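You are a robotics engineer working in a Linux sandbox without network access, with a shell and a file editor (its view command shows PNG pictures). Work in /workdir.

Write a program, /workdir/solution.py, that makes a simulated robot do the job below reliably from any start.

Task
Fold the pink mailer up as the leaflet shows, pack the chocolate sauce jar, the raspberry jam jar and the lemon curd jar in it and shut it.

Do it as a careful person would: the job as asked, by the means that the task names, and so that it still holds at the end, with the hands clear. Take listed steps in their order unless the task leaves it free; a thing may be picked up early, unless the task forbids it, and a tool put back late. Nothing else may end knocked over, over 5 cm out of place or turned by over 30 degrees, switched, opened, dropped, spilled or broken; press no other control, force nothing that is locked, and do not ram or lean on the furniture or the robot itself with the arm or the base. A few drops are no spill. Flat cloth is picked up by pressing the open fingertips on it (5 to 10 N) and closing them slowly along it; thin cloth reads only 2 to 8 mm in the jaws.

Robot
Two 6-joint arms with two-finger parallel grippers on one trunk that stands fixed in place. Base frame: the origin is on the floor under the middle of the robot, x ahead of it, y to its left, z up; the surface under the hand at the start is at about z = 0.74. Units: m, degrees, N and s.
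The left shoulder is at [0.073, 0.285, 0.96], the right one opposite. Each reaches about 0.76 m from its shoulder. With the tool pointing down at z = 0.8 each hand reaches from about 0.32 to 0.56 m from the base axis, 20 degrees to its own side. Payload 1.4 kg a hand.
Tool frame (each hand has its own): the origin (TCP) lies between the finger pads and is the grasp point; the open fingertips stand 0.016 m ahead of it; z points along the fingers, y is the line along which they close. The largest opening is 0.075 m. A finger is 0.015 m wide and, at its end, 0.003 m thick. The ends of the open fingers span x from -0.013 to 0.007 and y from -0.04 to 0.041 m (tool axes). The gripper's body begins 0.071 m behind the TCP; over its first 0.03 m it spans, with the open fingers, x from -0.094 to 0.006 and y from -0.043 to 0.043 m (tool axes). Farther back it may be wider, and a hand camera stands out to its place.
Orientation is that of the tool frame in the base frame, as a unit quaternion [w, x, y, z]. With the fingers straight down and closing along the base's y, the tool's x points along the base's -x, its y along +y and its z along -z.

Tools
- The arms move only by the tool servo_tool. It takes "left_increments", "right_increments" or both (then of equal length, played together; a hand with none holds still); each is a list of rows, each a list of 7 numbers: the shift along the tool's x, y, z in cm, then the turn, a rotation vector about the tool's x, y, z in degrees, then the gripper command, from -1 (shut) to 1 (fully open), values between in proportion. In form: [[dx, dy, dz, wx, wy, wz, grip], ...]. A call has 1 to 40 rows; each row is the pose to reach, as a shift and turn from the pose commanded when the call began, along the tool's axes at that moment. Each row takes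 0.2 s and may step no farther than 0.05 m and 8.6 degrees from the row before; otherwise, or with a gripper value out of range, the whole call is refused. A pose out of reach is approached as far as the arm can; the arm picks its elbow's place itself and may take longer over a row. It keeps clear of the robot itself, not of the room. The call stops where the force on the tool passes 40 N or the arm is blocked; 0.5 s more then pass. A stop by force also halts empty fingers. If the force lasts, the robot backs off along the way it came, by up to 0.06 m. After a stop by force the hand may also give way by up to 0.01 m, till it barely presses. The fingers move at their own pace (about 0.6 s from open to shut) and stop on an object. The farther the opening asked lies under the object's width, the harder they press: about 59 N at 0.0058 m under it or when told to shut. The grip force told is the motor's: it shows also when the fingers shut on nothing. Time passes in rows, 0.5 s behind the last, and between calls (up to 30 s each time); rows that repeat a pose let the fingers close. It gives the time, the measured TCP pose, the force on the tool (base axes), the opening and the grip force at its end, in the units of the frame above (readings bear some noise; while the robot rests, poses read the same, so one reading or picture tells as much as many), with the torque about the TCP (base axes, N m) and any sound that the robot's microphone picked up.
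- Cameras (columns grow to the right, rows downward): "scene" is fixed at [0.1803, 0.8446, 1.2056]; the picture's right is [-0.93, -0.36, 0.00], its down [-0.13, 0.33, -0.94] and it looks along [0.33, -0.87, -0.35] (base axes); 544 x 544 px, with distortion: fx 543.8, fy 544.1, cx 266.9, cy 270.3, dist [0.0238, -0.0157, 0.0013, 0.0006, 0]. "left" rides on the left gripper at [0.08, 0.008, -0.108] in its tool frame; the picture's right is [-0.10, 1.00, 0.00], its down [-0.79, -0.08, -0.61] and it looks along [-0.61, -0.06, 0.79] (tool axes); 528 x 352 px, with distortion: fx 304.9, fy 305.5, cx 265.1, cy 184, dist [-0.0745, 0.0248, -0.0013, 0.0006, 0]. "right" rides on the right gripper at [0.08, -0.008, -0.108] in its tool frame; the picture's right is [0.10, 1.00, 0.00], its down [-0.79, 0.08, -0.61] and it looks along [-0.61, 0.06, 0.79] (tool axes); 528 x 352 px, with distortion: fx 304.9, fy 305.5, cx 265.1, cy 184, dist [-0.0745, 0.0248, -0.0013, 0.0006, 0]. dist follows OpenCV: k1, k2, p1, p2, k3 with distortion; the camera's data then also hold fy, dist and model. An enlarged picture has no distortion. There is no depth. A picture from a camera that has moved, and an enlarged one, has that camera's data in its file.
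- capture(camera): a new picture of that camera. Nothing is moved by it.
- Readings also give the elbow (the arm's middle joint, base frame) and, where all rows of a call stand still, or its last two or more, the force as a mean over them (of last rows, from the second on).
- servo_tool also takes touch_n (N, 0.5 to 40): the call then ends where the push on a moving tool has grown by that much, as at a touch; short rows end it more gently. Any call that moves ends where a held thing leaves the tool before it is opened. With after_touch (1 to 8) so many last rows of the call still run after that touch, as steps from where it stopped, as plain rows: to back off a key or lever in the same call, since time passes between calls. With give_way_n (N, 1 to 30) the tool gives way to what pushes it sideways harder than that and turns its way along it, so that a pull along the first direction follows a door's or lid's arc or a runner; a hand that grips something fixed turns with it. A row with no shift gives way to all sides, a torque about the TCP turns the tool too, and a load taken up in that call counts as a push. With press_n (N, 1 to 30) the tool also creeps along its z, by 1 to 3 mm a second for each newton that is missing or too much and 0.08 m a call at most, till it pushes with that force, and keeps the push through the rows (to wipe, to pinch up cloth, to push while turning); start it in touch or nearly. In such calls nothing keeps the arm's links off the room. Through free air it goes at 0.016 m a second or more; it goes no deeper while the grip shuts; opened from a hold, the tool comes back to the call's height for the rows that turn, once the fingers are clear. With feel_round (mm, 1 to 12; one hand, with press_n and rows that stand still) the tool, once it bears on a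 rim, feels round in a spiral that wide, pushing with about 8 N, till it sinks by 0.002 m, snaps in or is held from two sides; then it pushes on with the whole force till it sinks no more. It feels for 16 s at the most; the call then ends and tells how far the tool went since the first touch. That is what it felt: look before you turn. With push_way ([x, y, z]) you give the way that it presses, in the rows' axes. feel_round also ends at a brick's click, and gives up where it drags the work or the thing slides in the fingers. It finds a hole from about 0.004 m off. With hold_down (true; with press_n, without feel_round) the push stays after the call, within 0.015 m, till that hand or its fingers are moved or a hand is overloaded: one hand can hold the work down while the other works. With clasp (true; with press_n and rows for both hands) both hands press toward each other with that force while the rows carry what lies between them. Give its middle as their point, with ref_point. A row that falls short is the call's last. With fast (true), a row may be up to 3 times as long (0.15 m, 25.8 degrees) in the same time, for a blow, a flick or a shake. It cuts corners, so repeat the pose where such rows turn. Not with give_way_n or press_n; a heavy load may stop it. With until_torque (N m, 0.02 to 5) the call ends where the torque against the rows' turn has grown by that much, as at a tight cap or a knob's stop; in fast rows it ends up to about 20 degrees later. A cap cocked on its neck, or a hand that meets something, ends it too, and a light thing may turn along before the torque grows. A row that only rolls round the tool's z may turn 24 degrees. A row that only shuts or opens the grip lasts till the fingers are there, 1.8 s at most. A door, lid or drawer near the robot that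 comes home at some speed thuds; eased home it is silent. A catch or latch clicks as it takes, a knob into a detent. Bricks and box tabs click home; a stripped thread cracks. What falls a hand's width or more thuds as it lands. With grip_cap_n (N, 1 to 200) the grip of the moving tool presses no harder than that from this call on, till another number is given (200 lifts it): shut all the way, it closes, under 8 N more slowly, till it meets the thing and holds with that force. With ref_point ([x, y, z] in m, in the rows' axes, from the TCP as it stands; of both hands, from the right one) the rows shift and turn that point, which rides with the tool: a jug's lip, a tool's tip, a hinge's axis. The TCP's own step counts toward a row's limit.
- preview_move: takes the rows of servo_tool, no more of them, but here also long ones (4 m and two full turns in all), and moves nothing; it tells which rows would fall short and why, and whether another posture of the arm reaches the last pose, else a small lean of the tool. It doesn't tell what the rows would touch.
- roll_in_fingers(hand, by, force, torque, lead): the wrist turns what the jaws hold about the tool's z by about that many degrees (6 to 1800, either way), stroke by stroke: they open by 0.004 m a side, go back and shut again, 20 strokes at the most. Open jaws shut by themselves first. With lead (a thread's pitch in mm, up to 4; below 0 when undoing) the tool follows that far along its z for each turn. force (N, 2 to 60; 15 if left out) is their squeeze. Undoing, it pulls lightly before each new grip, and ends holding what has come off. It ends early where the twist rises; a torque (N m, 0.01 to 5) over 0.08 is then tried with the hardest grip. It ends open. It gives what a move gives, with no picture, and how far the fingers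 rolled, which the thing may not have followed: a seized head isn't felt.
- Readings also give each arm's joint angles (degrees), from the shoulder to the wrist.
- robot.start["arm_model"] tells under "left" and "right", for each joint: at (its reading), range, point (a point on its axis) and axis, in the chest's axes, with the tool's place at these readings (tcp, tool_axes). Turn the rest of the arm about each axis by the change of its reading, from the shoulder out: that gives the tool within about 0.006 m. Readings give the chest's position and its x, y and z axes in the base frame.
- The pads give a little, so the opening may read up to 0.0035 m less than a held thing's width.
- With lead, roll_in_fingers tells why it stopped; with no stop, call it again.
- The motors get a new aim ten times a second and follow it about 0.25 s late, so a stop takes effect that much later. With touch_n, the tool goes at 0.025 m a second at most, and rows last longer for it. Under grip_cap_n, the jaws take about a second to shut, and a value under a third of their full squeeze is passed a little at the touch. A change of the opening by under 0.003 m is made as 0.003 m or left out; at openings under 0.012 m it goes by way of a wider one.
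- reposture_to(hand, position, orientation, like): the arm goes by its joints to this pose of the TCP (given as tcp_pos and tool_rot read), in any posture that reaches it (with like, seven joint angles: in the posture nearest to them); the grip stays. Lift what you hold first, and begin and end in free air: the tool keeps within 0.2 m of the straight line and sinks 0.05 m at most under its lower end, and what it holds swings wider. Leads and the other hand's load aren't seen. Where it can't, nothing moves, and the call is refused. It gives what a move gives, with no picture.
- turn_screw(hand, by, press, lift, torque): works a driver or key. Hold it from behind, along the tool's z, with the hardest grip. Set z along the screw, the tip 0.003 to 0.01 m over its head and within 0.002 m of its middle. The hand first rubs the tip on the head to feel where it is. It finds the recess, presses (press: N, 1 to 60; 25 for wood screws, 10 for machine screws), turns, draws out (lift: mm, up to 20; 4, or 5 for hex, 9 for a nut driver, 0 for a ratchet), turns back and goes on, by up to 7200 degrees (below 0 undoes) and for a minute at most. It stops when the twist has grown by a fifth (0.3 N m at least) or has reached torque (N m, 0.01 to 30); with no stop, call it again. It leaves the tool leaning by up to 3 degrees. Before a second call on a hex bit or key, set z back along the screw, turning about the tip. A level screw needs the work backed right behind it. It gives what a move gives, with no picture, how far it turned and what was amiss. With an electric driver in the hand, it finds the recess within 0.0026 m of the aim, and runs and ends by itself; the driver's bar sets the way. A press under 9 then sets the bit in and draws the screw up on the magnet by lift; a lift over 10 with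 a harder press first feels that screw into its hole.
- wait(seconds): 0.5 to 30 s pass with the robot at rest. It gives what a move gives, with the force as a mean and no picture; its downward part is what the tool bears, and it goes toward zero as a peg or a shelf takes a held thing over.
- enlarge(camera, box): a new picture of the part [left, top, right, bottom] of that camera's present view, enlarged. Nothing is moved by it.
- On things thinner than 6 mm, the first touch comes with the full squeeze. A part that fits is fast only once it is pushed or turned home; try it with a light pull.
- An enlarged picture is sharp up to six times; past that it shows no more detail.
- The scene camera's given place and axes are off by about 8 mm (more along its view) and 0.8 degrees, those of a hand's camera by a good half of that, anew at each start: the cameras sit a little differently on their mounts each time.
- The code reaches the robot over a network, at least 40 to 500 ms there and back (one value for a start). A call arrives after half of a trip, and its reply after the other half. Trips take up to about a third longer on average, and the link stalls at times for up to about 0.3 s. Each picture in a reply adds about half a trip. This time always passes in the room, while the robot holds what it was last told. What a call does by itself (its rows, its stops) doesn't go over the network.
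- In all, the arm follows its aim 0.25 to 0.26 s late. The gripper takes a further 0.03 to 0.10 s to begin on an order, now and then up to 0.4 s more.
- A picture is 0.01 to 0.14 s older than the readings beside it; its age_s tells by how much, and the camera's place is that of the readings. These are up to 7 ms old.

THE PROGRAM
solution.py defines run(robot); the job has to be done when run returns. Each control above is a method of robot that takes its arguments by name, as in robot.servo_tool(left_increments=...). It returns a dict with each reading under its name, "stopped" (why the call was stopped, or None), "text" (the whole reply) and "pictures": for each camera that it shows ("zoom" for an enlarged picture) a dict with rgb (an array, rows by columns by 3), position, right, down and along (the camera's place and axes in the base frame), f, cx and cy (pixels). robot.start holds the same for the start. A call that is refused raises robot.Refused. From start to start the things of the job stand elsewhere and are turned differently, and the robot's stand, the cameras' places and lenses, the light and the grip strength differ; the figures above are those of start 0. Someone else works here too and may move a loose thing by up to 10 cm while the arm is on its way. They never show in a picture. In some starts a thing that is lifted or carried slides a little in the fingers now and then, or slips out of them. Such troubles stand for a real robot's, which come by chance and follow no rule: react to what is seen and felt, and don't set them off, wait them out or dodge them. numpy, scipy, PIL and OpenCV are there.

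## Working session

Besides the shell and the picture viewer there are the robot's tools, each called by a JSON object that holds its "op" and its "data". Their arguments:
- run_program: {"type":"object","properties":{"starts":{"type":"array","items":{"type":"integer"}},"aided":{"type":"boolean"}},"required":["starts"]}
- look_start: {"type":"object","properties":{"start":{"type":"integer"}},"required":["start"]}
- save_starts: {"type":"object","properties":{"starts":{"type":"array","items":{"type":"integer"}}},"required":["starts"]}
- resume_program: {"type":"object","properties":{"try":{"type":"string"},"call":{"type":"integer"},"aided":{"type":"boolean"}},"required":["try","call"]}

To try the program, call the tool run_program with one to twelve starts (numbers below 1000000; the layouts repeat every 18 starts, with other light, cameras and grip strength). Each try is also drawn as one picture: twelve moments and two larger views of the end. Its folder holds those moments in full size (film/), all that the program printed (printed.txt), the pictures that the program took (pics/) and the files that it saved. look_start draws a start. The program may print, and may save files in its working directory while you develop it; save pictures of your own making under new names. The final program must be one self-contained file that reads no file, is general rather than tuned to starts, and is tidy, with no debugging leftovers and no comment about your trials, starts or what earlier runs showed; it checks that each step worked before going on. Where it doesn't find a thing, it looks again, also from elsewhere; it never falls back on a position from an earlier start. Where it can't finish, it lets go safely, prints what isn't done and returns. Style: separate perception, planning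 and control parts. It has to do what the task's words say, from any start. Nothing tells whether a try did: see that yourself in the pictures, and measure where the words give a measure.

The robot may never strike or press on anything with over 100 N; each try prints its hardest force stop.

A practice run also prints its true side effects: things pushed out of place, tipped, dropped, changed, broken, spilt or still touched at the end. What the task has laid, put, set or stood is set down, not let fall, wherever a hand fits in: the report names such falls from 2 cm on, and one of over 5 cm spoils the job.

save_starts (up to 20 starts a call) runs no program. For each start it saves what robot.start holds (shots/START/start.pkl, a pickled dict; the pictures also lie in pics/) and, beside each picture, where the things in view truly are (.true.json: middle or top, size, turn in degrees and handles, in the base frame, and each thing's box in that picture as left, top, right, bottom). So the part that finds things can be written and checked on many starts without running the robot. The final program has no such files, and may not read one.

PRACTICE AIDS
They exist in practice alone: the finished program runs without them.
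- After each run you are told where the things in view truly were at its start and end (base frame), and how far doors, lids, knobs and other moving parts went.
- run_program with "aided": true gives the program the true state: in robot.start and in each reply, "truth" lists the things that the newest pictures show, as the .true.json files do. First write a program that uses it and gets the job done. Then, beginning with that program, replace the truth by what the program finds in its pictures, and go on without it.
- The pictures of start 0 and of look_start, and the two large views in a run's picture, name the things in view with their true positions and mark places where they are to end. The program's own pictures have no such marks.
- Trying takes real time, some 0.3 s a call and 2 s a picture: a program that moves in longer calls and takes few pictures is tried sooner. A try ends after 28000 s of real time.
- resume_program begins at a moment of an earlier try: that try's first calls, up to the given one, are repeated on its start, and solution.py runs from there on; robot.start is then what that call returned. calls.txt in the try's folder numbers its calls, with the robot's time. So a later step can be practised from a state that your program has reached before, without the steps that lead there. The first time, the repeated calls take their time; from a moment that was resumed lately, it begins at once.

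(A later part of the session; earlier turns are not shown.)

```bash
cd /workdir; for k in 239 240 241 243; do echo "#### $k"; awk '/raising the right outer wall t=/{f=1} /opening the lid|-- packing/{if(f)exit} f' runs/089_start$k/log.txt | grep -vE "sweep|roll |nipped|glance|survey" | cut -c1-165; done
```

```text
#### 239
== CK 502 raising the right outer wall t=851.0 (334 37 -92) row:45 low:44 front:76 back:68
   error [-2.3  0.4  0.5] 
-- locking the right inner wall 3
-- moving the mailer 6
#507 pinched front wall l [-51 -60  35] miss [0 0 0] w2.4/60 F [0 0 1] (334 38 -92) row:45 low:44 front:82 back:68
== CK 519 moving the mailer t=878.6 (358 44 -91) row:45 low:44 front:76 back:69
   error [-2.8  0.3  0.5] 
#528 ears l [-99   0  55] miss [-1  2 -3] w24.4/0 F [ 0 -1 15] (358 44 -91) row:45 low:31 front:86 back:90
#536 ears l [-100    3   55] miss [ 0 -1 -3] w24.8/0 F [-2  0 16] (358 45 -91) row:45 low:31 front:81 back:92
#559 tilted r [-100   37   23] miss [2 2 0] w29.2/0 F [0 0 1] (356 100 -96) rwt:5 riw:3 row:83 low:36 lfe:148 front:92 back:85
#562 narrow r [-99  38  24] miss [ 1  1 -1] w0.0/44 F [0 0 0] (356 100 -96) rwt:5 riw:3 row:82 low:36 lfe:148 front:92 back:85
#563 STOP stopped in row 24 (right hand): the force on the tool passed its limit at 40 N (the readings are from after the stop); the commanded pose is now the measur
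TROUBLE stopped in row 24 (right hand): the force on the tool passed its limit at 40 N (the readings are from after the stop); the commanded pose is now the measured
== CK 595 locking the right inner wall t=1024.3 (353 145 -101) rwt:4 row:50 low:37 front:69 back:78
   error [-1.8 -0.9  0.8] 
-- locking the right inner wall 2
-- moving the mailer 6
#600 pinched front wall l [-50 -56  37] miss [-2 -7 -3] w2.4/60 F [0 0 0] (362 143 -101) rwt:4 row:50 low:37 front:76 back:76
== CK 615 moving the mailer t=1058.1 (361 46 -90) rwt:4 row:50 low:37 front:76 back:76
   error [-1.7 -0.5 -0.1] 
#624 ears l [-99   0  54] miss [-1  2 -2] w23.2/0 F [-1 -2 16] (361 46 -90) rwt:4 row:50 low:31 front:86 back:92
#631 ears l [-100    2   55] miss [ 0  0 -3] w22.4/0 F [-3 -1 17] (361 46 -90) rwt:4 row:50 low:31 front:81 back:92
#639  > the left forearm leant on something, up to 7 N
#640  > the left forearm leant on something, up to 7 N
#641  > the left forearm leant on something, up to 5 N
#642  > the left forearm leant on something, up to 5 N
#643  > the left forearm leant on something, up to 10 N
#644  > the left forearm leant on something, up to 11 N
#645  > the left forearm leant on something, up to 11 N
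#646  > the left forearm leant on something, up to 8 N
#647  > the left forearm leant on something, up to 8 N
#648  > the left forearm leant on something, up to 8 N
#649  > the left forearm leant on something, up to 8 N
#650  > the left forearm leant on something, up to 8 N
#651  > the left forearm leant on something, up to 8 N
#652  > the left forearm leant on something, up to 8 N
#653  > the left forearm leant on something, up to 8 N
#654  > the left forearm leant on something, up to 9 N
#655  > the left forearm leant on something, up to 9 N
#655 tilted r [-100   36   21] miss [2 3 2] w29.2/0 F [-1 -1  0] (374 117 -95) rwt:5 riw:2 row:76 low:36 lfe:132 front:63 back:92 rW:-3
#656  > the left forearm leant on something, up to 8 N
#657  > the left forearm leant on something, up to 8 N
#658  > the left forearm leant on something, up to 8 N
#658 narrow r [-100   37   21] miss [2 2 2] w0.0/45 F [-1  0  0] (374 117 -95) rwt:5 riw:2 row:74 low:36 lfe:132 front:63 back:92 rW:-2
#659  > the left forearm leant on something, up to 10 N
#659 palm r [-107   32    3] miss [ 9  7 12] w0.0/45 F [-1 -1 11] (374 117 -95) rwt:30 riw:16 row:51 low:36 lfe:132 front:63 back:92 rW:-2
#660  > the left forearm leant on something, up to 9 N
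#661  > the left forearm leant on something, up to 9 N
#662  > the left forearm leant on something, up to 10 N
#663  > the left forearm leant on something, up to 9 N
#664  > the left forearm leant on something, up to 10 N
#665  > the left forearm leant on something, up to 9 N
#666  > the left forearm leant on something, up to 10 N
#667  > the left forearm leant on something, up to 9 N
#668  > the left forearm leant on something, up to 10 N
#669  > the left forearm leant on something, up to 9 N
#670  > the left forearm leant on something, up to 10 N
#671  > the left forearm leant on something, up to 10 N
#672  > the left forearm leant on something, up to 10 N
#673  > the left forearm leant on something, up to 10 N
#674  > the left forearm leant on something, up to 9 N
#674 home r [-117   31    4] miss [19  8  9] w12.8/0 F [-2 -2 10] (374 117 -95) rwt:32 riw:15 row:48 low:36 lfe:132 front:62 back:92 rW:-2
#675  > the left forearm leant on something, up to 11 N
#675 tilted r [-104   35   16] miss [6 4 7] w30.0/0 F [ 0 -1  0] (374 117 -95) rwt:19 riw:6 row:66 low:36 lfe:131 front:62 back:92 rW:-2
#676  > the left forearm leant on something, up to 9 N
#676 narrow r [-101   37   19] miss [3 2 4] w18.8/0 F [ 1  0 -1] (375 116 -95) rwt:18 riw:6 row:66 low:36 lfe:131 front:62 back:92 rW:-2
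#677  > the left forearm leant on something, up to 9 N
#677 palm r [-107   31    4] miss [ 9  8 11] w18.8/0 F [-1 -1  3] (375 116 -95) rwt:30 riw:14 row:53 low:36 lfe:132 front:62 back:92 rW:-2
#678  > the left forearm leant on something, up to 9 N
#679  > the left forearm leant on something, up to 9 N
#680  > the left forearm leant on something, up to 9 N
#681  > the left forearm leant on something, up to 9 N
#682  > the left forearm leant on something, up to 9 N
#683  > the left forearm leant on something, up to 9 N
#684  > the left forearm leant on something, up to 9 N
#685  > the left forearm leant on something, up to 9 N
#686  > the left forearm leant on something, up to 9 N
#687  > the left forearm leant on something, up to 9 N
#688  > the left forearm leant on something, up to 9 N
#689  > the left forearm leant on something, up to 10 N
#690  > the left forearm leant on something, up to 10 N
#691  > the left forearm leant on something, up to 9 N
#692  > the left forearm leant on something, up to 9 N
#692 home r [-112   31    3] miss [14  8 10] w12.4/0 F [-1 -3 12] (374 116 -95) rwt:32 riw:15 row:50 low:36 lfe:132 front:62 back:92 rW:-2
#693  > the left forearm leant on something, up to 9 N
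#695 tilted r [-100   37   21] miss [2 2 2] w30.4/0 F [ 0 -1  0] (371 139 -93) rwt:16 riw:5 row:58 low:36 front:61 back:81
#698 narrow r [-100   38   22] miss [2 1 1] w0.0/44 F [-1  0  0] (371 139 -93) rwt:16 riw:5 row:56 low:36 front:61 back:81
#699 palm r [-107   29    3] miss [ 9 10 12] w0.0/44 F [-1 -1 12] (372 142 -93) rwt:18 riw:6 row:52 low:36 front:61 back:81
#714 home r [-116   28    3] miss [18 11 10] w12.8/0 F [-2 -3 14] (372 142 -94) rwt:16 riw:5 row:51 low:36 front:61 back:81
#715 tilted r [-101   37   20] miss [3 2 3] w29.6/0 F [ 1  1 -1] (373 143 -93) rwt:16 riw:5 row:56 low:36 front:61 back:81
#716 narrow r [-100   38   22] miss [2 1 1] w18.8/0 F [ 0 -1  0] (373 143 -93) rwt:16 riw:5 row:54 low:36 front:61 back:81
#717 palm r [-108   28    3] miss [10 11 12] w18.8/0 F [0 0 2] (373 143 -93) rwt:16 riw:5 row:53 low:36 front:61 back:81
#732 home r [-116   28    3] miss [18 11 10] w13.2/0 F [-2 -3 13] (373 143 -93) rwt:16 riw:5 row:51 low:36 front:61 back:81
TROUBLE the tabs did not click
== CK 762 locking the right inner wall t=1325.3 (372 143 -94) rwt:16 riw:5 row:51 low:37 front:61 back:81
   error [-1.6  0.   0.7] 
-- locking the right inner wall 1
-- moving the mailer 6
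#767 pinched front wall l [-52 -61  36] miss [ 1 -4 -2] w2.4/60 F [1 0 1] (379 143 -94) rwt:16 riw:5 row:51 low:37 front:73 back:78
== CK 782 moving the mailer t=1358.4 (363 45 -90) rwt:16 riw:5 row:50 low:37 front:76 back:77
   error [-1.7 -0.5  0. ] 
#791 ears l [-100    1   54] miss [ 0  1 -2] w23.6/0 F [-1  0 15] (363 45 -90) rwt:16 riw:5 row:50 low:31 front:86 back:92
#799 ears l [-99   3  56] miss [-1 -1 -4] w24.8/0 F [-1 -1 17] (363 45 -90) rwt:16 riw:5 row:50 low:32 front:80 back:92
#822 tilted r [-94  22  14] miss [-4 17  9] w30.4/7 F [ 2 -2  2] (372 41 -85) rwt:47 riw:111 row:89 low:30 front:81 back:91 rW:5
#823 STOP stopped in row 3 (right hand): the held thing left the tool; the commanded pose is now the measured one
#826 narrow r [-103   31   18] miss [5 8 5] w11.2/8 F [-1  0  1] (375 42 -85) rwt:56 riw:121 row:90 low:30 front:81 lbe:86 back:91 rW:5
#827 palm r [-99  35  17] miss [ 1  4 -2] w12.0/5 F [-2 -3 22] (376 42 -85) rwt:57 riw:121 row:90 low:30 front:81 lbe:85 back:91 rW:5
#842 home r [-99  36  17] miss [ 1  3 -4] w13.6/2 F [-1 -3 20] (376 42 -85) rwt:61 riw:115 row:90 low:30 front:81 back:91 rW:5
#843 tilted r [-94  36  19] miss [-4  3  4] w30.4/1 F [0 0 0] (376 42 -85) rwt:55 riw:103 row:89 low:31 lfe:95 front:81 back:91 rW:5
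#844 narrow r [-98  39  23] miss [0 0 0] w19.6/1 F [0 0 0] (376 42 -85) rwt:48 riw:119 row:90 low:31 lfe:95 front:81 back:91 rW:5
#845 palm r [-97  40  19] miss [-1 -1 -4] w17.6/3 F [ 0 -1  8] (376 42 -85) rwt:52 riw:119 row:90 low:31 lfe:95 front:81 back:91 rW:5
#850 STOP stopped in row 1 (right hand): the held thing left the tool; the commanded pose is now the measured one
#861 home r [-94  39  17] miss [-4  0 -4] w12.8/0 F [ 0 -1 18] (379 46 -88) rwt:70 riw:107 row:90 low:32 front:81 back:91 rW:5
#864 tilted r [-100   33   16] miss [2 6 7] w30.4/1 F [ 1  0 -1] (379 36 -89) rwt:60 riw:98 row:89 low:34 front:81 back:82
#867 narrow r [-100   33   17] miss [2 6 6] w8.8/7 F [1 0 0] (381 45 -90) rwt:60 riw:120 row:90 low:36 front:81 back:81
#868 palm r [-96  38  17] miss [-2  1 -2] w9.2/7 F [ 0 -1 20] (383 46 -90) rwt:64 riw:116 row:90 low:36 front:81 back:81
#881  > heard: click, click
#883 home r [-93  38  15] miss [-5  1 -2] w12.8/0 F [ 1 -2 17] (381 48 -89) rwt:82 riw:98 row:90 low:38 front:81 back:82
== CK 896 locking the right inner wall t=1564.0 (379 35 -87) rwt:83 riw:96 row:90 low:26 lfe:78 front:88 back:88
   error [-2.5 -0.5  0.2] lfe+15 rbe+6
-- locking the left inner wall 3
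-- moving the mailer 6
#901 pinched front wall r [-52 -56  36] miss [ 1 -1 -1] w2.4/60 F [ 1 -1  2] (379 36 -87) rwt:83 riw:96 row:90 low:26 lfe:78 front:88 back:88
== CK 916 moving the mailer t=1595.8 (359 48 -91) rwt:83 riw:96 row:90 low:26 lfe:79 front:88 back:88
   error [-2.2 -0.3  0.5] lfe+9 rbe+6
#921 pinched front wall r [-61 -56  36] miss [ 0 -1 -1] w2.4/60 F [0 0 1] (359 48 -91) rwt:83 riw:96 row:90 low:26 lfe:79 front:88 back:88
#945 tilted l [-92  33  20] miss [-6  6  3] w29.2/0 F [ 2 -1  0] (361 47 -92) rwt:83 riw:96 lwt:98 liw:58
#948 narrow l [-97  37  23] miss [-1  2  0] w9.2/7 F [0 2 0] (363 45 -93) rwt:82 riw:97 lwt:77 liw:103
#949  > heard: click, click
#949 palm l [-94  43  15] miss [-4 -4  0] w9.6/5 F [ 0  1 11] (364 45 -93) rwt:82 riw:97 lwt:80 liw:100
#950 home l [-93  41  14] miss [-5 -2 -1] w13.6/0 F [ 1  2 12] (364 45 -93) rwt:82 riw:97
== CK 964 locking the left inner wall t=1681.7 (363 58 -93) rwt:82 riw:97
   error [-1.9 -0.1  0.6] lbe+4 rbe+7
#### 240
== CK 472 raising the right outer wall t=802.7 (338 43 -90) row:45 low:44 front:76 back:68
   error [-5.1  0.3  0. ] 
-- locking the right inner wall 3
-- moving the mailer 6
#477 pinched front wall r [-52 -60  37] miss [ 1  0 -1] w2.2/59 F [-1  0  0] (336 44 -90) row:45 low:44 front:83 back:68
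== CK 490 moving the mailer t=831.5 (359 46 -91) row:45 low:44 front:76 back:69
   error [-3.6  0.8  0.9] 
#499 ears l [-98   3  54] miss [-2 -1 -2] w22.7/0 F [ 0  0 15] (359 46 -91) row:45 low:31 front:87 back:88
#507 ears l [-99   3  54] miss [-1 -1 -2] w22.5/0 F [ 0  0 15] (358 46 -90) row:45 low:31 front:87 back:91
#529 tilted r [-92  33  22] miss [-6  6  1] w29.7/1 F [1 0 0] (360 47 -90) riw:84 rwt:73 row:88 low:32 lfe:95 lbe:96 front:87 back:91
#532 narrow r [-99  40  25] miss [ 1 -1 -2] w9.2/8 F [ 0 -1  1] (360 48 -89) riw:110 rwt:70 row:90 low:32 lfe:97 lbe:98 front:87 back:91
#533  > heard: click, click
#533 palm r [-95  42  17] miss [-3 -3 -2] w9.5/6 F [ 0  1 15] (360 48 -89) riw:100 rwt:80 row:90 low:32 lfe:97 lbe:99 front:87 back:91
#534 home r [-95  42  16] miss [-3 -3 -3] w12.5/0 F [ 0  0 15] (360 48 -89) riw:96 rwt:84 row:90 low:32 lfe:97 lbe:99 front:87 back:91
== CK 547 locking the right inner wall t=934.9 (360 36 -87) riw:94 rwt:85 row:90 low:34 front:87 back:91
   error [-2.9 -0.3 -0.2] rfe+6 rbe+6
-- locking the left inner wall 3
#552 pinched front wall r [-61 -56  38] miss [ 0 -1 -2] w2.5/59 F [0 0 0] (361 37 -88) riw:94 rwt:85 row:90 low:34 front:88 back:91
#576 tilted l [-89  34  23] miss [-9  5  0] w29.3/1 F [ 0 -1  1] (361 35 -89) rwt:85 lwt:98 liw:56
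#579 narrow l [-97  41  26] miss [-1 -2 -3] w8.5/42 F [ 0 -1  3] (363 34 -89) riw:94 rwt:85 row:90 low:90 lwt:69 liw:111 front:89 back:91
#580 palm l [-98  45  28] miss [  0  -6 -13] w8.5/42 F [-3 -7 25] (364 33 -89) riw:94 rwt:85 row:90 low:90 lwt:69 liw:111 front:89 back:91
#581 STOP stopped in row 1 (left hand): the force on the tool passed its limit at 40 N (the readings are from after the stop); the commanded pose is now the measured
#581  > heard: click, click
TROUBLE stopped in row 1 (left hand): the force on the tool passed its limit at 40 N (the readings are from after the stop); the commanded pose is now the measured o
== CK 597 locking the left inner wall t=1017.8 (364 34 -89) rwt:85 lwt:83 liw:96
   error [-3.   0.4  0.7] lfe+4 lbe+5 rfe+8 rbe+9
-- locking the left inner wall 2
#602 pinched front wall r [-61 -55  36] miss [ 0 -1  0] w2.2/59 F [0 1 1] (365 35 -89) rwt:85 lwt:83 liw:96
#606 tilted l [-96  40  24] miss [-2 -1 -1] w30.0/0 F [1 0 0] (365 35 -89) rwt:85 lwt:83 liw:96
#609 narrow l [-99  38  22] miss [1 1 1] w9.5/6 F [0 0 1] (365 34 -89) riw:94 rwt:85 lwt:84 liw:97
#610 palm l [-99  43  15] miss [ 1 -4  0] w9.5/4 F [ 0  2 14] (365 34 -89) riw:94 rwt:85 lwt:84 liw:97
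#625 home l [-98  41  14] miss [ 0 -2 -1] w12.7/0 F [ 0  1 14] (365 34 -89) riw:94 rwt:85
#626 tilted l [-98  38  21] miss [0 1 2] w29.7/0 F [ 0  0 -1] (365 35 -89) riw:94 rwt:85
#627 narrow l [-99  38  22] miss [1 1 1] w18.7/0 F [0 0 0] (365 35 -89) riw:94 rwt:85
#628 palm l [-101   35   11] miss [3 4 4] w18.7/0 F [1 0 6] (365 35 -89) riw:94 rwt:85
#643 home l [-99  36  13] miss [1 3 0] w12.7/0 F [ 0 -1 18] (364 35 -89) riw:94 rwt:85
#647 tilted l [-99  36  20] miss [1 3 3] w29.7/0 F [ 0  0 -1] (362 44 -89) riw:94 rwt:85
#650 narrow l [-98  38  21] miss [0 1 2] w9.5/7 F [1 0 0] (363 33 -89) riw:94 rwt:85
#651 palm l [-98  42  14] miss [ 0 -3  1] w9.5/6 F [ 1  3 13] (367 33 -88) riw:95 rwt:85
#666 home l [-99  41  13] miss [ 1 -2  0] w12.7/0 F [ 0 -1 14] (367 34 -88) riw:95 rwt:85
#667 tilted l [-100   37   20] miss [2 2 3] w29.7/0 F [-1 -1  1] (361 44 -90) riw:95 rwt:85
#668 narrow l [-99  39  22] miss [1 0 1] w19.0/0 F [ 0  1 -1] (362 36 -90) riw:95 rwt:85
#669 palm l [-103   33   10] miss [5 6 5] w19.0/0 F [ 0 -1  4] (362 36 -90) riw:95 rwt:85
#684 home l [-99  37  12] miss [1 2 1] w12.7/0 F [ 0 -1 19] (364 34 -89) riw:95 rwt:85
TROUBLE the tabs did not click
== CK 696 locking the left inner wall t=1193.7 (363 42 -90) riw:95 rwt:85
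   error [-2.8 -0.   0.5] lfe+4 lbe+8 rfe+10 rbe+12
-- locking the left inner wall 1
#701 pinched front wall r [-61 -55  36] miss [ 0 -1 -1] w2.2/59 F [1 0 1] (364 43 -90) riw:95 rwt:85
#706 tilted l [-98  39  22] miss [0 0 1] w29.7/0 F [ 0 -1  2] (364 43 -90) riw:95 rwt:85
< truncated lines 187-212 >
...w:95 rwt:84
#827 palm l [-102   33   10] miss [4 6 5] w19.0/0 F [1 0 7] (362 51 -91) riw:95 rwt:84
#842 home l [-100   36   12] miss [2 3 1] w12.7/0 F [-1 -2 19] (362 51 -91) riw:95 rwt:84
#846 tilted l [-100   36   21] miss [2 3 2] w29.7/0 F [0 1 0] (358 60 -91) riw:95 rwt:84
#849 narrow l [-99  37  21] miss [1 2 2] w9.5/8 F [-1  0  0] (358 50 -91) riw:95 rwt:84
#850 palm l [-98  42  14] miss [ 0 -3  1] w9.5/6 F [ 1  2 12] (364 48 -90) riw:95 rwt:84
#865 home l [-98  40  13] miss [ 0 -1  0] w12.7/0 F [ 1  0 14] (363 49 -90) riw:95 rwt:84
#866 tilted l [-100   36   20] miss [2 3 3] w29.7/0 F [ 0  1 -1] (357 60 -92) riw:95 rwt:84
#867 narrow l [-99  38  22] miss [1 1 1] w18.7/0 F [ 0 -1  0] (358 52 -93) riw:95 rwt:84
#868 palm l [-102   32   10] miss [4 7 5] w18.7/0 F [-1  0  4] (358 52 -93) riw:95 rwt:84
#883 home l [-100   35   12] miss [2 4 1] w12.7/0 F [ 0 -2 17] (360 52 -91) riw:95 rwt:84
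TROUBLE the tabs did not click
== CK 895 locking the left inner wall t=1548.9 (359 60 -92) riw:95 rwt:84
   error [-3.3  0.2  0.6] lfe+6 lbe+12 rfe+10 rbe+15
FAILED Unfinished('locking the left inner wall')
#### 241
== CK 488 raising the right outer wall t=800.7 (328 45 -90) low:44 front:80 back:65 row:45
   error [-3.4 -1.  -0.1] 
-- locking the right inner wall 3
-- moving the mailer 6
#493 pinched front wall r [-49 -58  36] miss [-2 -1 -1] w2.3/51 F [0 0 1] (328 45 -90) low:44 front:84 back:65 row:44
== CK 506 moving the mailer t=827.5 (359 46 -89) low:44 front:80 back:66 row:44
   error [-3.4 -0.3 -0.4] 
#514 ears l [-99   1  55] miss [-1  1 -3] w23.8/0 F [-1  0 16] (358 47 -89) low:31 front:89 back:91 row:44
#521 ears l [-100    3   55] miss [ 0 -1 -3] w23.4/0 F [-3 -1 17] (358 47 -89) low:31 front:85 back:92 row:44
#545 tilted r [-99  39  23] miss [1 0 0] w29.0/0 F [ 0 -1  0] (361 104 -92) lfe:153 low:36 front:92 back:80 riw:2 row:79 rwt:10
#548 narrow r [-99  39  23] miss [1 0 0] w0.0/40 F [-1 -1  0] (361 104 -92) lfe:154 low:36 front:92 back:80 riw:2 row:78 rwt:11
#549 palm r [-132   35    4] miss [34  4 11] w0.0/40 F [-5  1 13] (361 104 -92) lfe:154 low:36 front:92 back:80 riw:8 row:46 rwt:46
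#564 home r [-141   33    5] miss [43  6  8] w12.8/0 F [-5  0 12] (349 115 -92) lfe:156 low:33 lbe:95 front:75 back:78 riw:2 row:59 rwt:23
#565 tilted r [-101   36   18] miss [3 3 5] w29.7/0 F [-1  0 -1] (349 115 -92) lfe:156 low:34 lbe:95 front:74 back:78 riw:2 row:68 rwt:23
#566 narrow r [-99  38  21] miss [1 1 2] w18.7/0 F [1 0 1] (349 115 -92) lfe:156 low:34 lbe:95 front:74 back:78 riw:2 row:67 rwt:23
#567 palm r [-107   29    3] miss [ 9 10 12] w18.7/0 F [-1  0  5] (348 116 -93) lfe:155 low:34 lbe:96 front:74 back:78 riw:8 row:54 rwt:37
#582 home r [-115   31    4] miss [17  8  9] w12.4/0 F [-2 -2 13] (347 116 -93) lfe:155 low:34 lbe:96 front:73 back:78 riw:3 row:62 rwt:26
#585 tilted r [-101   37   19] miss [3 2 4] w29.5/0 F [-1  1 -1] (342 123 -89) low:35 front:70 back:72 riw:2 row:63 rwt:23
#588 narrow r [-100   39   21] miss [2 0 2] w0.0/40 F [ 0  1 -1] (342 124 -89) low:35 front:70 back:72 riw:2 row:62 rwt:23
#589 palm r [-109   30    3] miss [11  9 12] w0.0/40 F [ 0 -1 14] (340 127 -90) low:36 front:70 back:72 riw:6 row:51 rwt:33
#604 home r [-117   30    4] miss [19  9  9] w13.0/0 F [-2 -4 14] (340 130 -90) low:36 front:70 back:72 riw:5 row:50 rwt:31
#605 tilted r [-101   37   18] miss [3 2 5] w29.9/0 F [-1  1 -1] (340 132 -89) low:36 front:70 back:72 riw:2 row:58 rwt:23
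#606 narrow r [-101   37   19] miss [3 2 4] w18.9/0 F [0 1 1] (341 132 -89) low:36 front:70 back:72 riw:2 row:58 rwt:23
#607 palm r [-108   29    3] miss [10 10 12] w18.9/0 F [-1  1  2] (341 132 -89) low:36 front:70 back:72 riw:4 row:53 rwt:29
#622 home r [-106   31    3] miss [ 8  8 10] w13.1/0 F [-1 -2 11] (340 133 -89) low:36 front:70 back:72 riw:4 row:52 rwt:29
TROUBLE the tabs did not click
== CK 652 locking the right inner wall t=1092.9 (338 136 -91) low:36 front:70 back:72 row:51 rwt:22
   error [-1.5 -0.1 -0.2] low-7 liw+177
-- locking the right inner wall 2
-- moving the mailer 6
#657 pinched front wall r [-52 -62  33] miss [0 0 1] w2.2/51 F [-1 -1  0] (337 136 -91) low:36 front:79 back:71 row:50 rwt:22
== CK 669 moving the mailer t=1135.1 (358 47 -90) low:36 front:80 back:72 row:50 rwt:22
   error [-1.6 -0.7  0.4] 
#678 ears l [-98   2  55] miss [-2  0 -3] w22.7/0 F [-2 -1 18] (358 47 -90) low:31 front:86 back:92 row:50 rwt:22
#685 ears l [-101    1   55] miss [ 1  1 -3] w23.2/0 F [-3 -1 16] (358 47 -90) low:31 front:86 back:92 row:50 rwt:22
#694  > the left forearm leant on something, up to 7 N
#695  > the left forearm leant on something, up to 8 N
#696  > the left forearm leant on something, up to 7 N
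#697  > the left forearm leant on something, up to 7 N
#698  > the left forearm leant on something, up to 11 N
#699  > the left forearm leant on something, up to 10 N
#700  > the left forearm leant on something, up to 10 N
#701  > the left forearm leant on something, up to 11 N
#702  > the left forearm leant on something, up to 10 N
#703  > the left forearm leant on something, up to 9 N
#704  > the left forearm leant on something, up to 7 N
#705  > the left forearm leant on something, up to 5 N
#706  > the left forearm leant on something, up to 7 N
#707  > the left forearm leant on something, up to 7 N
#708  > the left forearm leant on something, up to 7 N
#709  > the left forearm leant on something, up to 7 N
#710  > the left forearm leant on something, up to 7 N
#710 tilted r [-100   36   22] miss [2 3 1] w29.3/0 F [-1 -1  1] (354 123 -91) lfe:101 low:36 lbe:155 front:86 back:90 riw:2 lid:-2 row:64 rwt:23 rW:-3
#711  > the left forearm leant on something, up to 7 N
#712  > the left forearm leant on something, up to 7 N
#713  > the left forearm leant on something, up to 7 N
#713 narrow r [-99  38  23] miss [1 1 0] w0.0/37 F [0 0 0] (354 123 -91) lfe:101 low:36 lbe:155 front:86 back:90 riw:2 lid:-2 row:63 rwt:23
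#714  > the left forearm leant on something, up to 7 N
#714 palm r [-109   33    3] miss [11  6 12] w0.0/36 F [-1 -1 12] (354 123 -91) lfe:101 low:36 lbe:155 front:86 back:90 riw:8 lid:-2 row:49 rwt:37
#715  > the left forearm leant on something, up to 5 N
#716  > the left forearm leant on something, up to 6 N
#717  > the left forearm leant on something, up to 6 N
#718  > the left forearm leant on something, up to 7 N
#719  > the left forearm leant on something, up to 6 N
#720  > the left forearm leant on something, up to 7 N
#721  > the left forearm leant on something, up to 7 N
#722  > the left forearm leant on something, up to 7 N
#723  > the left forearm leant on something, up to 6 N
#724  > the left forearm leant on something, up to 6 N
#725  > the left forearm leant on something, up to 7 N
#726  > the left forearm leant on something, up to 7 N
#727  > the left forearm leant on something, up to 7 N
#728  > the left forearm leant on something, up to 7 N
#729  > the left forearm leant on something, up to 8 N
#729 home r [-118   31    3] miss [20  8 10] w13.0/0 F [-2 -2 12] (354 123 -91) lfe:101 low:36 lbe:155 front:86 back:90 riw:7 lid:-2 row:48 rwt:36
#730  > the left forearm leant on something, up to 9 N
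#730 tilted r [-104   33   17] miss [6 6 6] w29.9/0 F [ 0 -1 -1] (354 123 -91) lfe:101 low:36 lbe:155 front:86 back:90 riw:2 row:62 rwt:24
#731  > the left forearm leant on something, up to 8 N
#731 narrow r [-102   36   20] miss [4 3 3] w19.3/0 F [-1  0  0] (354 123 -91) lfe:101 low:36 lbe:155 front:86 back:90 riw:2 row:62 rwt:24 rW:-3
#732  > the left forearm leant on something, up to 8 N
#732 palm r [-109   30    3] miss [11  9 12] w19.3/0 F [0 0 3] (354 123 -91) lfe:101 low:36 lbe:155 front:86 back:90 riw:7 row:50 rwt:36 rW:-3
#733  > the left forearm leant on something, up to 8 N
#734  > the left forearm leant on something, up to 8 N
#735  > the left forearm leant on something, up to 7 N
#736  > the left forearm leant on something, up to 7 N
#737  > the left forearm leant on something, up to 7 N
#738  > the left forearm leant on something, up to 7 N
#739  > the left forearm leant on something, up to 7 N
#740  > the left forearm leant on something, up to 7 N
#741  > the left forearm leant on something, up to 7 N
#742  > the left forearm leant on something, up to 7 N
#743  > the left forearm leant on something, up to 8 N
#744  > the left forearm leant on something, up to 8 N
#745  > the left forearm leant on something, up to 8 N
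#746  > the left forearm leant on something, up to 8 N
#747  > the left forearm leant on something, up to 7 N
#747 home r [-118   29    3] miss [20 10 10] w13.1/0 F [-3 -3 14] (354 123 -91) lfe:101 low:36 lbe:154 front:86 back:90 riw:7 row:48 rwt:36 rW:-3
#748  > the left forearm leant on something, up to 6 N
#750 tilted r [-102   37   20] miss [4 2 3] w30.1/0 F [0 0 0] (356 126 -90) low:36 front:80 back:80 riw:2 row:61 rwt:24
#753 narrow r [-100   39   21] miss [2 0 2] w0.0/38 F [ 0 -1  0] (357 126 -90) low:36 front:80 back:80 riw:2 row:61 rwt:23
#754 palm r [-109   30    3] miss [11  9 12] w0.0/38 F [ 0 -1 13] (357 129 -91) low:36 front:79 back:79 riw:6 row:49 rwt:34
#769 home r [-119   29    4] miss [21 10  9] w12.8/0 F [-2 -3 15] (358 135 -91) low:36 front:79 back:79 riw:4 row:48 rwt:29
#770 tilted r [-101   36   19] miss [3 3 4] w29.9/0 F [ 0  0 -1] (359 136 -91) low:36 front:79 back:79 riw:2 row:58 rwt:22
#771 narrow r [-100   38   21] miss [2 1 2] w19.1/0 F [-1  0 -1] (359 136 -91) low:36 front:79 back:79 row:57 rwt:22
#772 palm r [-109   28    2] miss [11 11 13] w19.1/0 F [-1 -1  3] (359 137 -91) low:36 front:79 back:79 riw:3 row:51 rwt:27
#787 home r [-111   30    3] miss [13  9 10] w12.4/0 F [-1 -1 11] (360 139 -91) low:36 front:79 back:79 riw:2 row:51 rwt:25
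TROUBLE the tabs did not click
== CK 817 locking the right inner wall t=1401.8 (359 139 -92) low:37 front:79 back:79 row:51 rwt:22
   error [-1.  -0.4  0.4] tuck+6 low-26 liw+10
-- locking the right inner wall 1
-- moving the mailer 6
#823 pinched front wall r [-51 -59  35] miss [ 0 -1 -1] w2.3/51 F [-2 -1  1] (362 139 -92) low:37 front:83 back:77 row:50 rwt:22
== CK 835 moving the mailer t=1430.0 (359 47 -90) low:37 front:80 back:75 row:50 rwt:22
   error [-1.4 -1.   0.5] tuck+4
#844 ears l [-99   1  55] miss [-1  1 -3] w22.7/0 F [ 0 -1 15] (359 47 -90) low:31 front:86 back:92 row:50 rwt:22
#852 ears l [-100    2   56] miss [ 0  0 -4] w23.0/0 F [-4 -2 18] (359 47 -89) low:31 front:84 back:92 row:50 rwt:22
#874 tilted r [-92  35  24] miss [-6  4 -1] w31.3/0 F [ 1 -1  0] (361 46 -88) low:31 front:83 back:91 riw:92 row:88 rwt:63
#877 narrow r [-100   39   26] miss [ 2  0 -3] w9.4/7 F [0 0 0] (362 46 -88) low:31 lbe:96 front:83 back:91 riw:111 row:90 rwt:69
#878 palm r [-98  44  18] miss [ 0 -5 -3] w9.4/5 F [ 0  0 18] (362 46 -88) low:31 lbe:96 front:83 back:91 riw:111 row:90 rwt:69
#893 home r [-95  42  18] miss [-3 -3 -5] w12.8/1 F [ 0  0 16] (362 47 -88) lfe:94 low:31 lbe:98 front:83 back:91 riw:107 row:90 rwt:70
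#894 tilted r [-100   36   19] miss [2 3 4] w29.9/1 F [ 1  0 -1] (362 47 -88) lfe:95 low:31 lbe:99 front:83 back:91 riw:102 row:89 rwt:67 rW:-2
#895 narrow r [-98  38  21] miss [0 1 2] w19.1/1 F [1 0 0] (362 47 -88) lfe:95 low:31 lbe:99 front:83 back:91 riw:105 row:90 rwt:66 rW:-2
#896 palm r [-94  41  17] miss [-4 -2 -2] w19.1/0 F [1 1 5] (362 47 -88) lfe:95 low:31 lbe:99 front:83 back:91 riw:102 row:89 rwt:68
#901 STOP stopped in row 1 (right hand): the held thing left the tool; the commanded pose is now the measured one
#912 home r [-93  42  18] miss [-5 -3 -5] w12.8/1 F [ 0  0 18] (363 49 -89) low:32 lbe:95 front:83 back:91 riw:107 row:90 rwt:70
#915 tilted r [-101   34   16] miss [3 5 7] w29.9/1 F [ 0  0 -1] (361 35 -89) low:34 front:83 back:82 riw:96 row:89 rwt:64
#918 narrow r [-99  35  19] miss [1 4 4] w9.2/6 F [1 0 0] (363 47 -89) low:34 front:83 back:82 riw:114 row:90 rwt:66
#919 palm r [-96  42  18] miss [-2 -3 -3] w9.2/5 F [ 0 -1 18] (366 49 -89) low:34 front:83 back:82 riw:111 row:90 rwt:69
#928  > heard: click, click
#930 home r [-94  41  16] miss [-4 -2 -3] w13.0/0 F [ 1  0 15] (365 49 -89) low:34 front:83 back:88 riw:97 row:90 rwt:83
== CK 943 locking the right inner wall t=1633.5 (361 38 -86) lfe:85 low:34 front:83 back:88 riw:96 row:90 rwt:83
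   error [-1.9 -2.1 -0.4] front+6 rbe+7
-- locking the left inner wall 3
#949 pinched front wall r [-61 -55  34] miss [ 0 -2  2] w2.2/51 F [0 1 0] (363 38 -87) lfe:85 low:34 front:88 back:88 riw:96 row:90 rwt:83
#973 tilted l [-91  33  21] miss [-7  6  2] w30.2/1 F [2 0 0] (365 37 -88) lwt:98 liw:56 riw:96 rwt:83
#976 narrow l [-99  40  25] miss [ 1 -1 -2] w9.4/6 F [0 0 1] (367 36 -88) lwt:72 liw:108 riw:97 rwt:83
#977  > heard: click, click
#977 palm l [-96  43  16] miss [-2 -4 -1] w9.5/4 F [ 1  2 13] (367 36 -88) lwt:82 liw:99 riw:97 rwt:83
#978 home l [-97  42  15] miss [-1 -3 -2] w12.4/0 F [-1  1 14] (367 36 -88) riw:97 rwt:83
== CK 992 locking the left inner wall t=1712.7 (363 50 -89) riw:97 rwt:82
   error [-1.7 -1.4 -0. ] lbe+17
#### 243
== CK 451 raising the right outer wall t=834.6 (336 45 -91) low:45 front:76 back:70 row:45
   error [-1.7 -0.2 -0.1] 
-- locking the right inner wall 3
-- moving the mailer 6
#456 pinched front wall r [-51 -59  36] miss [ 0 -1 -1] w2.4/56 F [-1  0  0] (338 45 -91) low:45 front:83 back:70 row:45
== CK 469 moving the mailer t=865.3 (359 45 -90) low:44 front:76 back:70 row:45
   error [-1.6  0.  -0.2] 
#478 ears l [-98   6  55] miss [-2 -4 -3] w22.3/0 F [ 1  0 15] (359 45 -90) low:31 lfe:96 front:89 back:90 row:45
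#485 ears l [-98   6  55] miss [-2 -4 -3] w24.0/0 F [ 2  2 14] (358 46 -90) low:32 lfe:99 lbe:100 front:86 back:90 row:45
#508 tilted r [-88  37  26] miss [-10   2  -3] w30.5/0 F [2 0 1] (363 48 -87) low:32 lfe:102 lbe:107 front:86 back:90 riw:57 row:89 rwt:98
#511 narrow r [-93  39  27] miss [-5  0 -4] w9.6/7 F [ 0 -1  2] (364 52 -86) low:33 lfe:107 lbe:110 front:86 back:90 riw:107 row:90 rwt:73
#512  > heard: click, click
#512 palm r [-89  41  16] miss [-9 -2 -1] w10.1/4 F [ 3  2 15] (364 52 -86) low:33 lfe:107 lbe:110 front:86 back:91 riw:99 row:90 rwt:81
#513 home r [-90  40  14] miss [-8 -1 -1] w13.0/0 F [ 2  1 13] (364 52 -86) low:33 lfe:107 lbe:111 front:86 back:91 riw:90 row:90 rwt:90
== CK 526 locking the right inner wall t=975.9 (363 40 -86) low:35 front:86 back:91 riw:89 row:90 rwt:90
   error [-0.7 -1.5 -0.8] rfe+7 rbe+8
-- locking the left inner wall 3
#531 pinched front wall r [-62 -58  36] miss [ 1  1 -1] w2.4/56 F [-1  0  0] (363 40 -87) low:35 front:89 back:91 riw:89 row:90 rwt:90
#555 tilted l [-91  35  22] miss [-7  4  1] w29.5/0 F [-1 -2  2] (365 39 -88) lwt:98 liw:57
#558 narrow l [-98  38  24] miss [ 0  1 -1] w9.4/7 F [-1  0  2] (367 37 -88) lwt:74 liw:106
#559  > heard: click, click
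#559 palm l [-99  44  16] miss [ 1 -5 -1] w9.6/6 F [ 0  2 14] (367 37 -88) lwt:81 liw:100
#560 home l [-97  42  15] miss [-1 -3 -2] w12.5/0 F [ 1  2 13] (367 37 -88) 
== CK 574 locking the left inner wall t=1064.2 (360 51 -91) 
   error [-0.1  0.2  0.2] lfe+6 lbe+9 liw+7 rfe+9 rbe+10
```

```bash
cd /workdir && for k in 239 241; do echo "#### $k"; awk '/raising the right outer wall t=/{f=1} /tilted/{if(f)exit} f' runs/089_start$k/log.txt | grep -E "ears|sweep|roll " | cut -c1-150; done; echo; sed -n '576,582p' runs/089_start240/calls.txt | cut -c1-260; grep -n -B1 -A12 "STOP" runs/089_start239/log.txt | head -30 | cut -c1-150
```

```text
#### 239
#528 ears l [-99   0  55] miss [-1  2 -3] w24.4/0 F [ 0 -1 15] (358 44 -91) row:45 low:31 front:86 back:90
#536 ears l [-100    3   55] miss [ 0 -1 -3] w24.8/0 F [-2  0 16] (358 45 -91) row:45 low:31 front:81 back:92
#539 sweep r [-190    3   74] miss [-3 -1 -2] w0.0/41 F [1 0 0] (358 44 -91) row:44 low:31 front:81 back:92
#541 sweep r [-148    1  104] miss [0 2 2] w0.0/40 F [ 0  1 -1] (358 44 -91) row:67 low:31 front:81 back:92
#543 sweep r [-145    4   97] miss [37 -1 14] w10.8/0 F [-16  -4   5] (360 52 -91 tilt2) rwt:8 riw:8 row:61 low:34 front:81 back:92
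#545 sweep r [-72   0 117] miss [-21   3  -9] w20.0/0 F [0 0 1] (356 100 -96) rwt:3 riw:3 row:83 low:36 lfe:146 front:92 lbe:95 back:86
#547 roll 130 r [-75  -1 105] miss [2 4 1] w32.8/0 F [-1  0  1] (356 100 -96) rwt:3 riw:2 row:76 low:36 lfe:146 front:92 lbe:95 back:86
#549 roll 154 r [-62   1  89] miss [2 1 2] w55.6/0 F [-1 -1  0] (356 100 -96) rwt:4 riw:4 row:84 low:36 lfe:146 front:92 lbe:95 back:86
#551 roll 178 r [-58   0  66] miss [5 3 5] w67.6/0 F [-2  0 -1] (356 100 -96) rwt:6 riw:5 row:90 low:36 lfe:146 front:92 lbe:95 back:85
#553 roll 202 r [-61   2  52] miss [6 1 1] w67.6/0 F [-1  0  1] (356 100 -96) rwt:8 riw:7 row:90 low:36 lfe:147 front:92 lbe:94 back:85
#555 roll 226 r [-58   6  41] miss [ -1  -3 -11] w49.2/0 F [-6 -3  7] (356 100 -96) rwt:15 riw:8 row:90 low:36 lfe:147 front:92 back:85
#557 roll 250 r [-71   7  11] miss [-4 -4  3] w32.4/0 F [-2  1  1] (356 100 -96) rwt:4 row:90 low:36 lfe:148 front:92 back:85
#### 241
#514 ears l [-99   1  55] miss [-1  1 -3] w23.8/0 F [-1  0 16] (358 47 -89) low:31 front:89 back:91 row:44
#521 ears l [-100    3   55] miss [ 0 -1 -3] w23.4/0 F [-3 -1 17] (358 47 -89) low:31 front:85 back:92 row:44
#525 sweep r [-174    3   92] miss [ 0  1 -1] w0.0/39 F [-1  1  0] (358 47 -89) low:31 front:85 back:92 row:52
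#527 sweep r [-145    5  101] miss [19 -1 12] w1.6/0 F [-5 -1  2] (358 47 -89) low:32 front:85 back:92 row:69
#529 sweep r [-59  -6 118] miss [-34  10 -11] w19.4/0 F [-3 -1  2] (357 85 -94) lfe:131 low:35 front:92 back:83 riw:9 row:90 rwt:10
#531 sweep r [-86   0 110] miss [-6  3 -2] w19.6/0 F [-1 -2  0] (357 85 -94) lfe:132 low:35 front:92 back:83 riw:4 row:83 rwt:4
#533 roll 130 r [-72   1 106] miss [-1  3  1] w32.6/0 F [-2  1  1] (357 85 -94) lfe:132 low:35 front:92 back:83 riw:3 row:86 rwt:3
#535 roll 154 r [-66   1  87] miss [6 2 4] w55.4/0 F [-4 -1  1] (357 85 -94) lfe:132 low:35 front:92 back:83 riw:4 row:90 rwt:5
#537 roll 178 r [-67   2  74] miss [13  1 -3] w67.0/0 F [-3 -2  6] (357 85 -94) lfe:133 low:35 front:92 back:82 riw:6 row:90 rwt:11
#539 roll 202 r [-71   3  54] miss [16  0  0] w66.4/0 F [-7 -3 11] (357 86 -94) lfe:134 low:35 front:92 back:82 riw:12 row:90 rwt:14
#541 roll 226 r [-60  14  44] miss [  0 -11 -12] w47.3/0 F [-9 -2 14] (361 99 -92) lfe:149 low:35 front:92 back:80 riw:2 row:90 rwt:24
#543 roll 250 r [-63  14  20] miss [-12 -12  -5] w32.0/0 F [-7  1 10] (361 104 -92) lfe:153 low:36 front:92 back:80 riw:2 row:90 rwt:22

576 981.1 s servo_tool
577 985.3 s servo_tool
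578 987.3 s servo_tool
579 988.2 s servo_tool
580 994.6 s servo_tool
581 995.6 s servo_tool
582 997.0 s servo_tool
57-#196 rolled r [ 30 -60  15] miss [-1  6 -6] w42.4/8 F [-2  0 13] (349 -29 -120) front:90
58:#197 STOP stopped in row 8 (right hand): the force on the tool passed its limit at 40 N (the readings are from after the stop); the commanded pose 
59-TROUBLE stopped in row 8 (right hand): the force on the tool passed its limit at 40 N (the readings are from after the stop); the commanded pose is
60-   survey 0.91 0.99
61-== CK 211 lifting the front wall t=358.5 (352 -31 -120) front:44
62-   error [-0.8 -0.1  0.4] 
63--- lifting the front wall 2
64-   glance 0.55 0.98 877 [ 1.1  1.4 -0.3]
65-#220 closed r [ 30 -64   6] miss [ -1 -20  -4] w2.4/31 F [-2 -1 16] (344 -28 -120) front:82
66-#221 pinched r [ 27 -62   6] miss [2 5 2] w2.4/30 F [-1 -1  6] (346 -31 -119) front:88
67-   survey 0.93 0.99
68-== CK 233 lifting the front wall t=399.4 (350 -38 -119) front:52
69-   error [-1.2  0.4  0.6] 
70--- folding the front wall 3
--
187-#562 narrow r [-99  38  24] miss [ 1  1 -1] w0.0/44 F [0 0 0] (356 100 -96) rwt:5 riw:3 row:82 low:36 lfe:148 front:92 back:85
188:#563 STOP stopped in row 24 (right hand): the force on the tool passed its limit at 40 N (the readings are from after the stop); the commanded pos
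189-TROUBLE stopped in row 24 (right hand): the force on the tool passed its limit at 40 N (the readings are from after the stop); the commanded pose 
190-   survey 0.27 0.93
191-   survey 0.85 0.98
192-   survey 0.82 0.97
193-== CK 595 locking the right inner wall t=1024.3 (353 145 -101) rwt:4 row:50 low:37 front:69 back:78
194-   error [-1.8 -0.9  0.8] 
195--- locking the right inner wall 2
196--- moving the mailer 6
197-   glance 0.71 0.97 1265 [-2.  -2.6 -0.2]
198-#600 pinched front wall l [-50 -56  37] miss [-2 -7 -3] w2.4/60 F [0 0 0] (362 143 -101) rwt:4 row:50 low:37 front:76 back:76
199-   survey 0.79 0.97
200-== CK 615 moving the mailer t=1058.1 (361 46 -90) rwt:4 row:50 low:37 front:76 back:76
--
```

```bash
cd /workdir && sed -n 1,60p dev/s1_geom.py | cut -c1-170; grep -n "def hand_solids" -A22 dev/s1_geom.py; grep -n "PANELS\|^CARD\|def panel" dev/s1_geom.py
```

```text
"""Fold a roll-end mailer, pack three jars in it and shut it.

Lengths are in mm and angles in degrees. The mailer's frame lies on the table under the middle of its
base: X to its right, Y toward its lid, Z up. Strokes are written for the left side (side = -1) and
mirrored for the right one (side = +1).
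"""
import copy
import re

import cv2
import numpy as np
from scipy.optimize import least_squares
from scipy.spatial import cKDTree
from scipy.spatial.transform import Rotation

# ----------------------------------------------------------------------------------------------
# Geometry
# ----------------------------------------------------------------------------------------------
def note(*a): pass                                                                      # DEV
UP = np.array([0., 0., 1.])
LEFT, RIGHT = BOTH = -1, 1
TABLE = 740.0


def turn(vector):
    return Rotation.from_rotvec(np.array(vector, float), degrees=True).as_matrix()


def turn_of(matrix):
    return Rotation.from_matrix(matrix).as_rotvec(degrees=True)


def frame(rotation=np.eye(3), position=(0, 0, 0)):
    pose = np.eye(4)
    pose[:3, :3], pose[:3, 3] = rotation, position
    return pose


def inverse(pose):
    return frame(pose[:3, :3].T, -pose[:3, :3].T @ pose[:3, 3])


def apply(pose, points):
    return np.asarray(points, float) @ pose[:3, :3].T + pose[:3, 3]


def nudge(pose, x):
    """The pose shifted by x[:3] and turned by x[3:6] in its own axes."""
    return pose @ frame(turn(x[3:6]), x[:3])


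def difference(a, b):
    d = inverse(a) @ b
    return np.r_[d[:3, 3], turn_of(d[:3, :3])]


def between(a, b, share):
    return nudge(a, difference(a, b) * share)


168:def hand_solids(opening):
169-    return [(FINGER_SOLID + (0, opening / 2, 0)) * (1, which, 1) for which in (1, -1)] + HAND_SOLIDS
170-
171-
172-def hand_points(side, pose, opening):
173-    """Points all through the fingers, the hand, its camera and the wrist's housing."""
174-    _, points, axes = arm_chain(side, joints_for(side, pose)[0])
175-    housing = frame(np.c_[-axes[4], axes[3], np.cross(axes[3], axes[4])], points[4])
176-    return np.r_[apply(pose, np.concatenate(hand_solids(opening))), apply(housing, WRIST_SOLID)]
177-
178-
179-def hand_rotation(head, pitch=0, roll=0):
180-    """head: where the hand's camera looks, from X; pitch points the fingers that way, roll to the left of it."""
181-    return turn(UP * head) @ turn((roll, 0, 0)) @ turn((0, -pitch, 0)) @ np.diag([-1., 1, -1])
182-
183-
184-class Goal:
185-    """A true tool pose, an opening (None: as it is) and a force that the tool's point `at` is to exert there."""
186-
187-    def __init__(self, pose, jaw=None, force=(0, 0, 0), at=TIP):
188-        self.pose, self.jaw, self.force, self.at = pose, jaw, np.array(force, float), np.array(at, float)
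189-
190-
198:CARD = 3.0
248:PANELS = blank_panels()
249:NAMES = list(PANELS)
253:def panel_map():
256:    shapes = [(PANELS[name][4], k) for k, name in enumerate(NAMES)] + [(slot, -1) for slot in PANELS['base'][3]]
265:def panel_at(xy):
273:    for number, (parent, point, axis, cuts, outline) in enumerate(PANELS.values()):
289:    outlines = [np.array([(*corner, 0) for corner in panel[4]]) for panel in PANELS.values()]
311:def panel_frames(angles):
314:    for name, (parent, point, axis, _, _) in PANELS.items():
335:    return name if name in PANELS else part(side, name)
381:    def panels(self):
```

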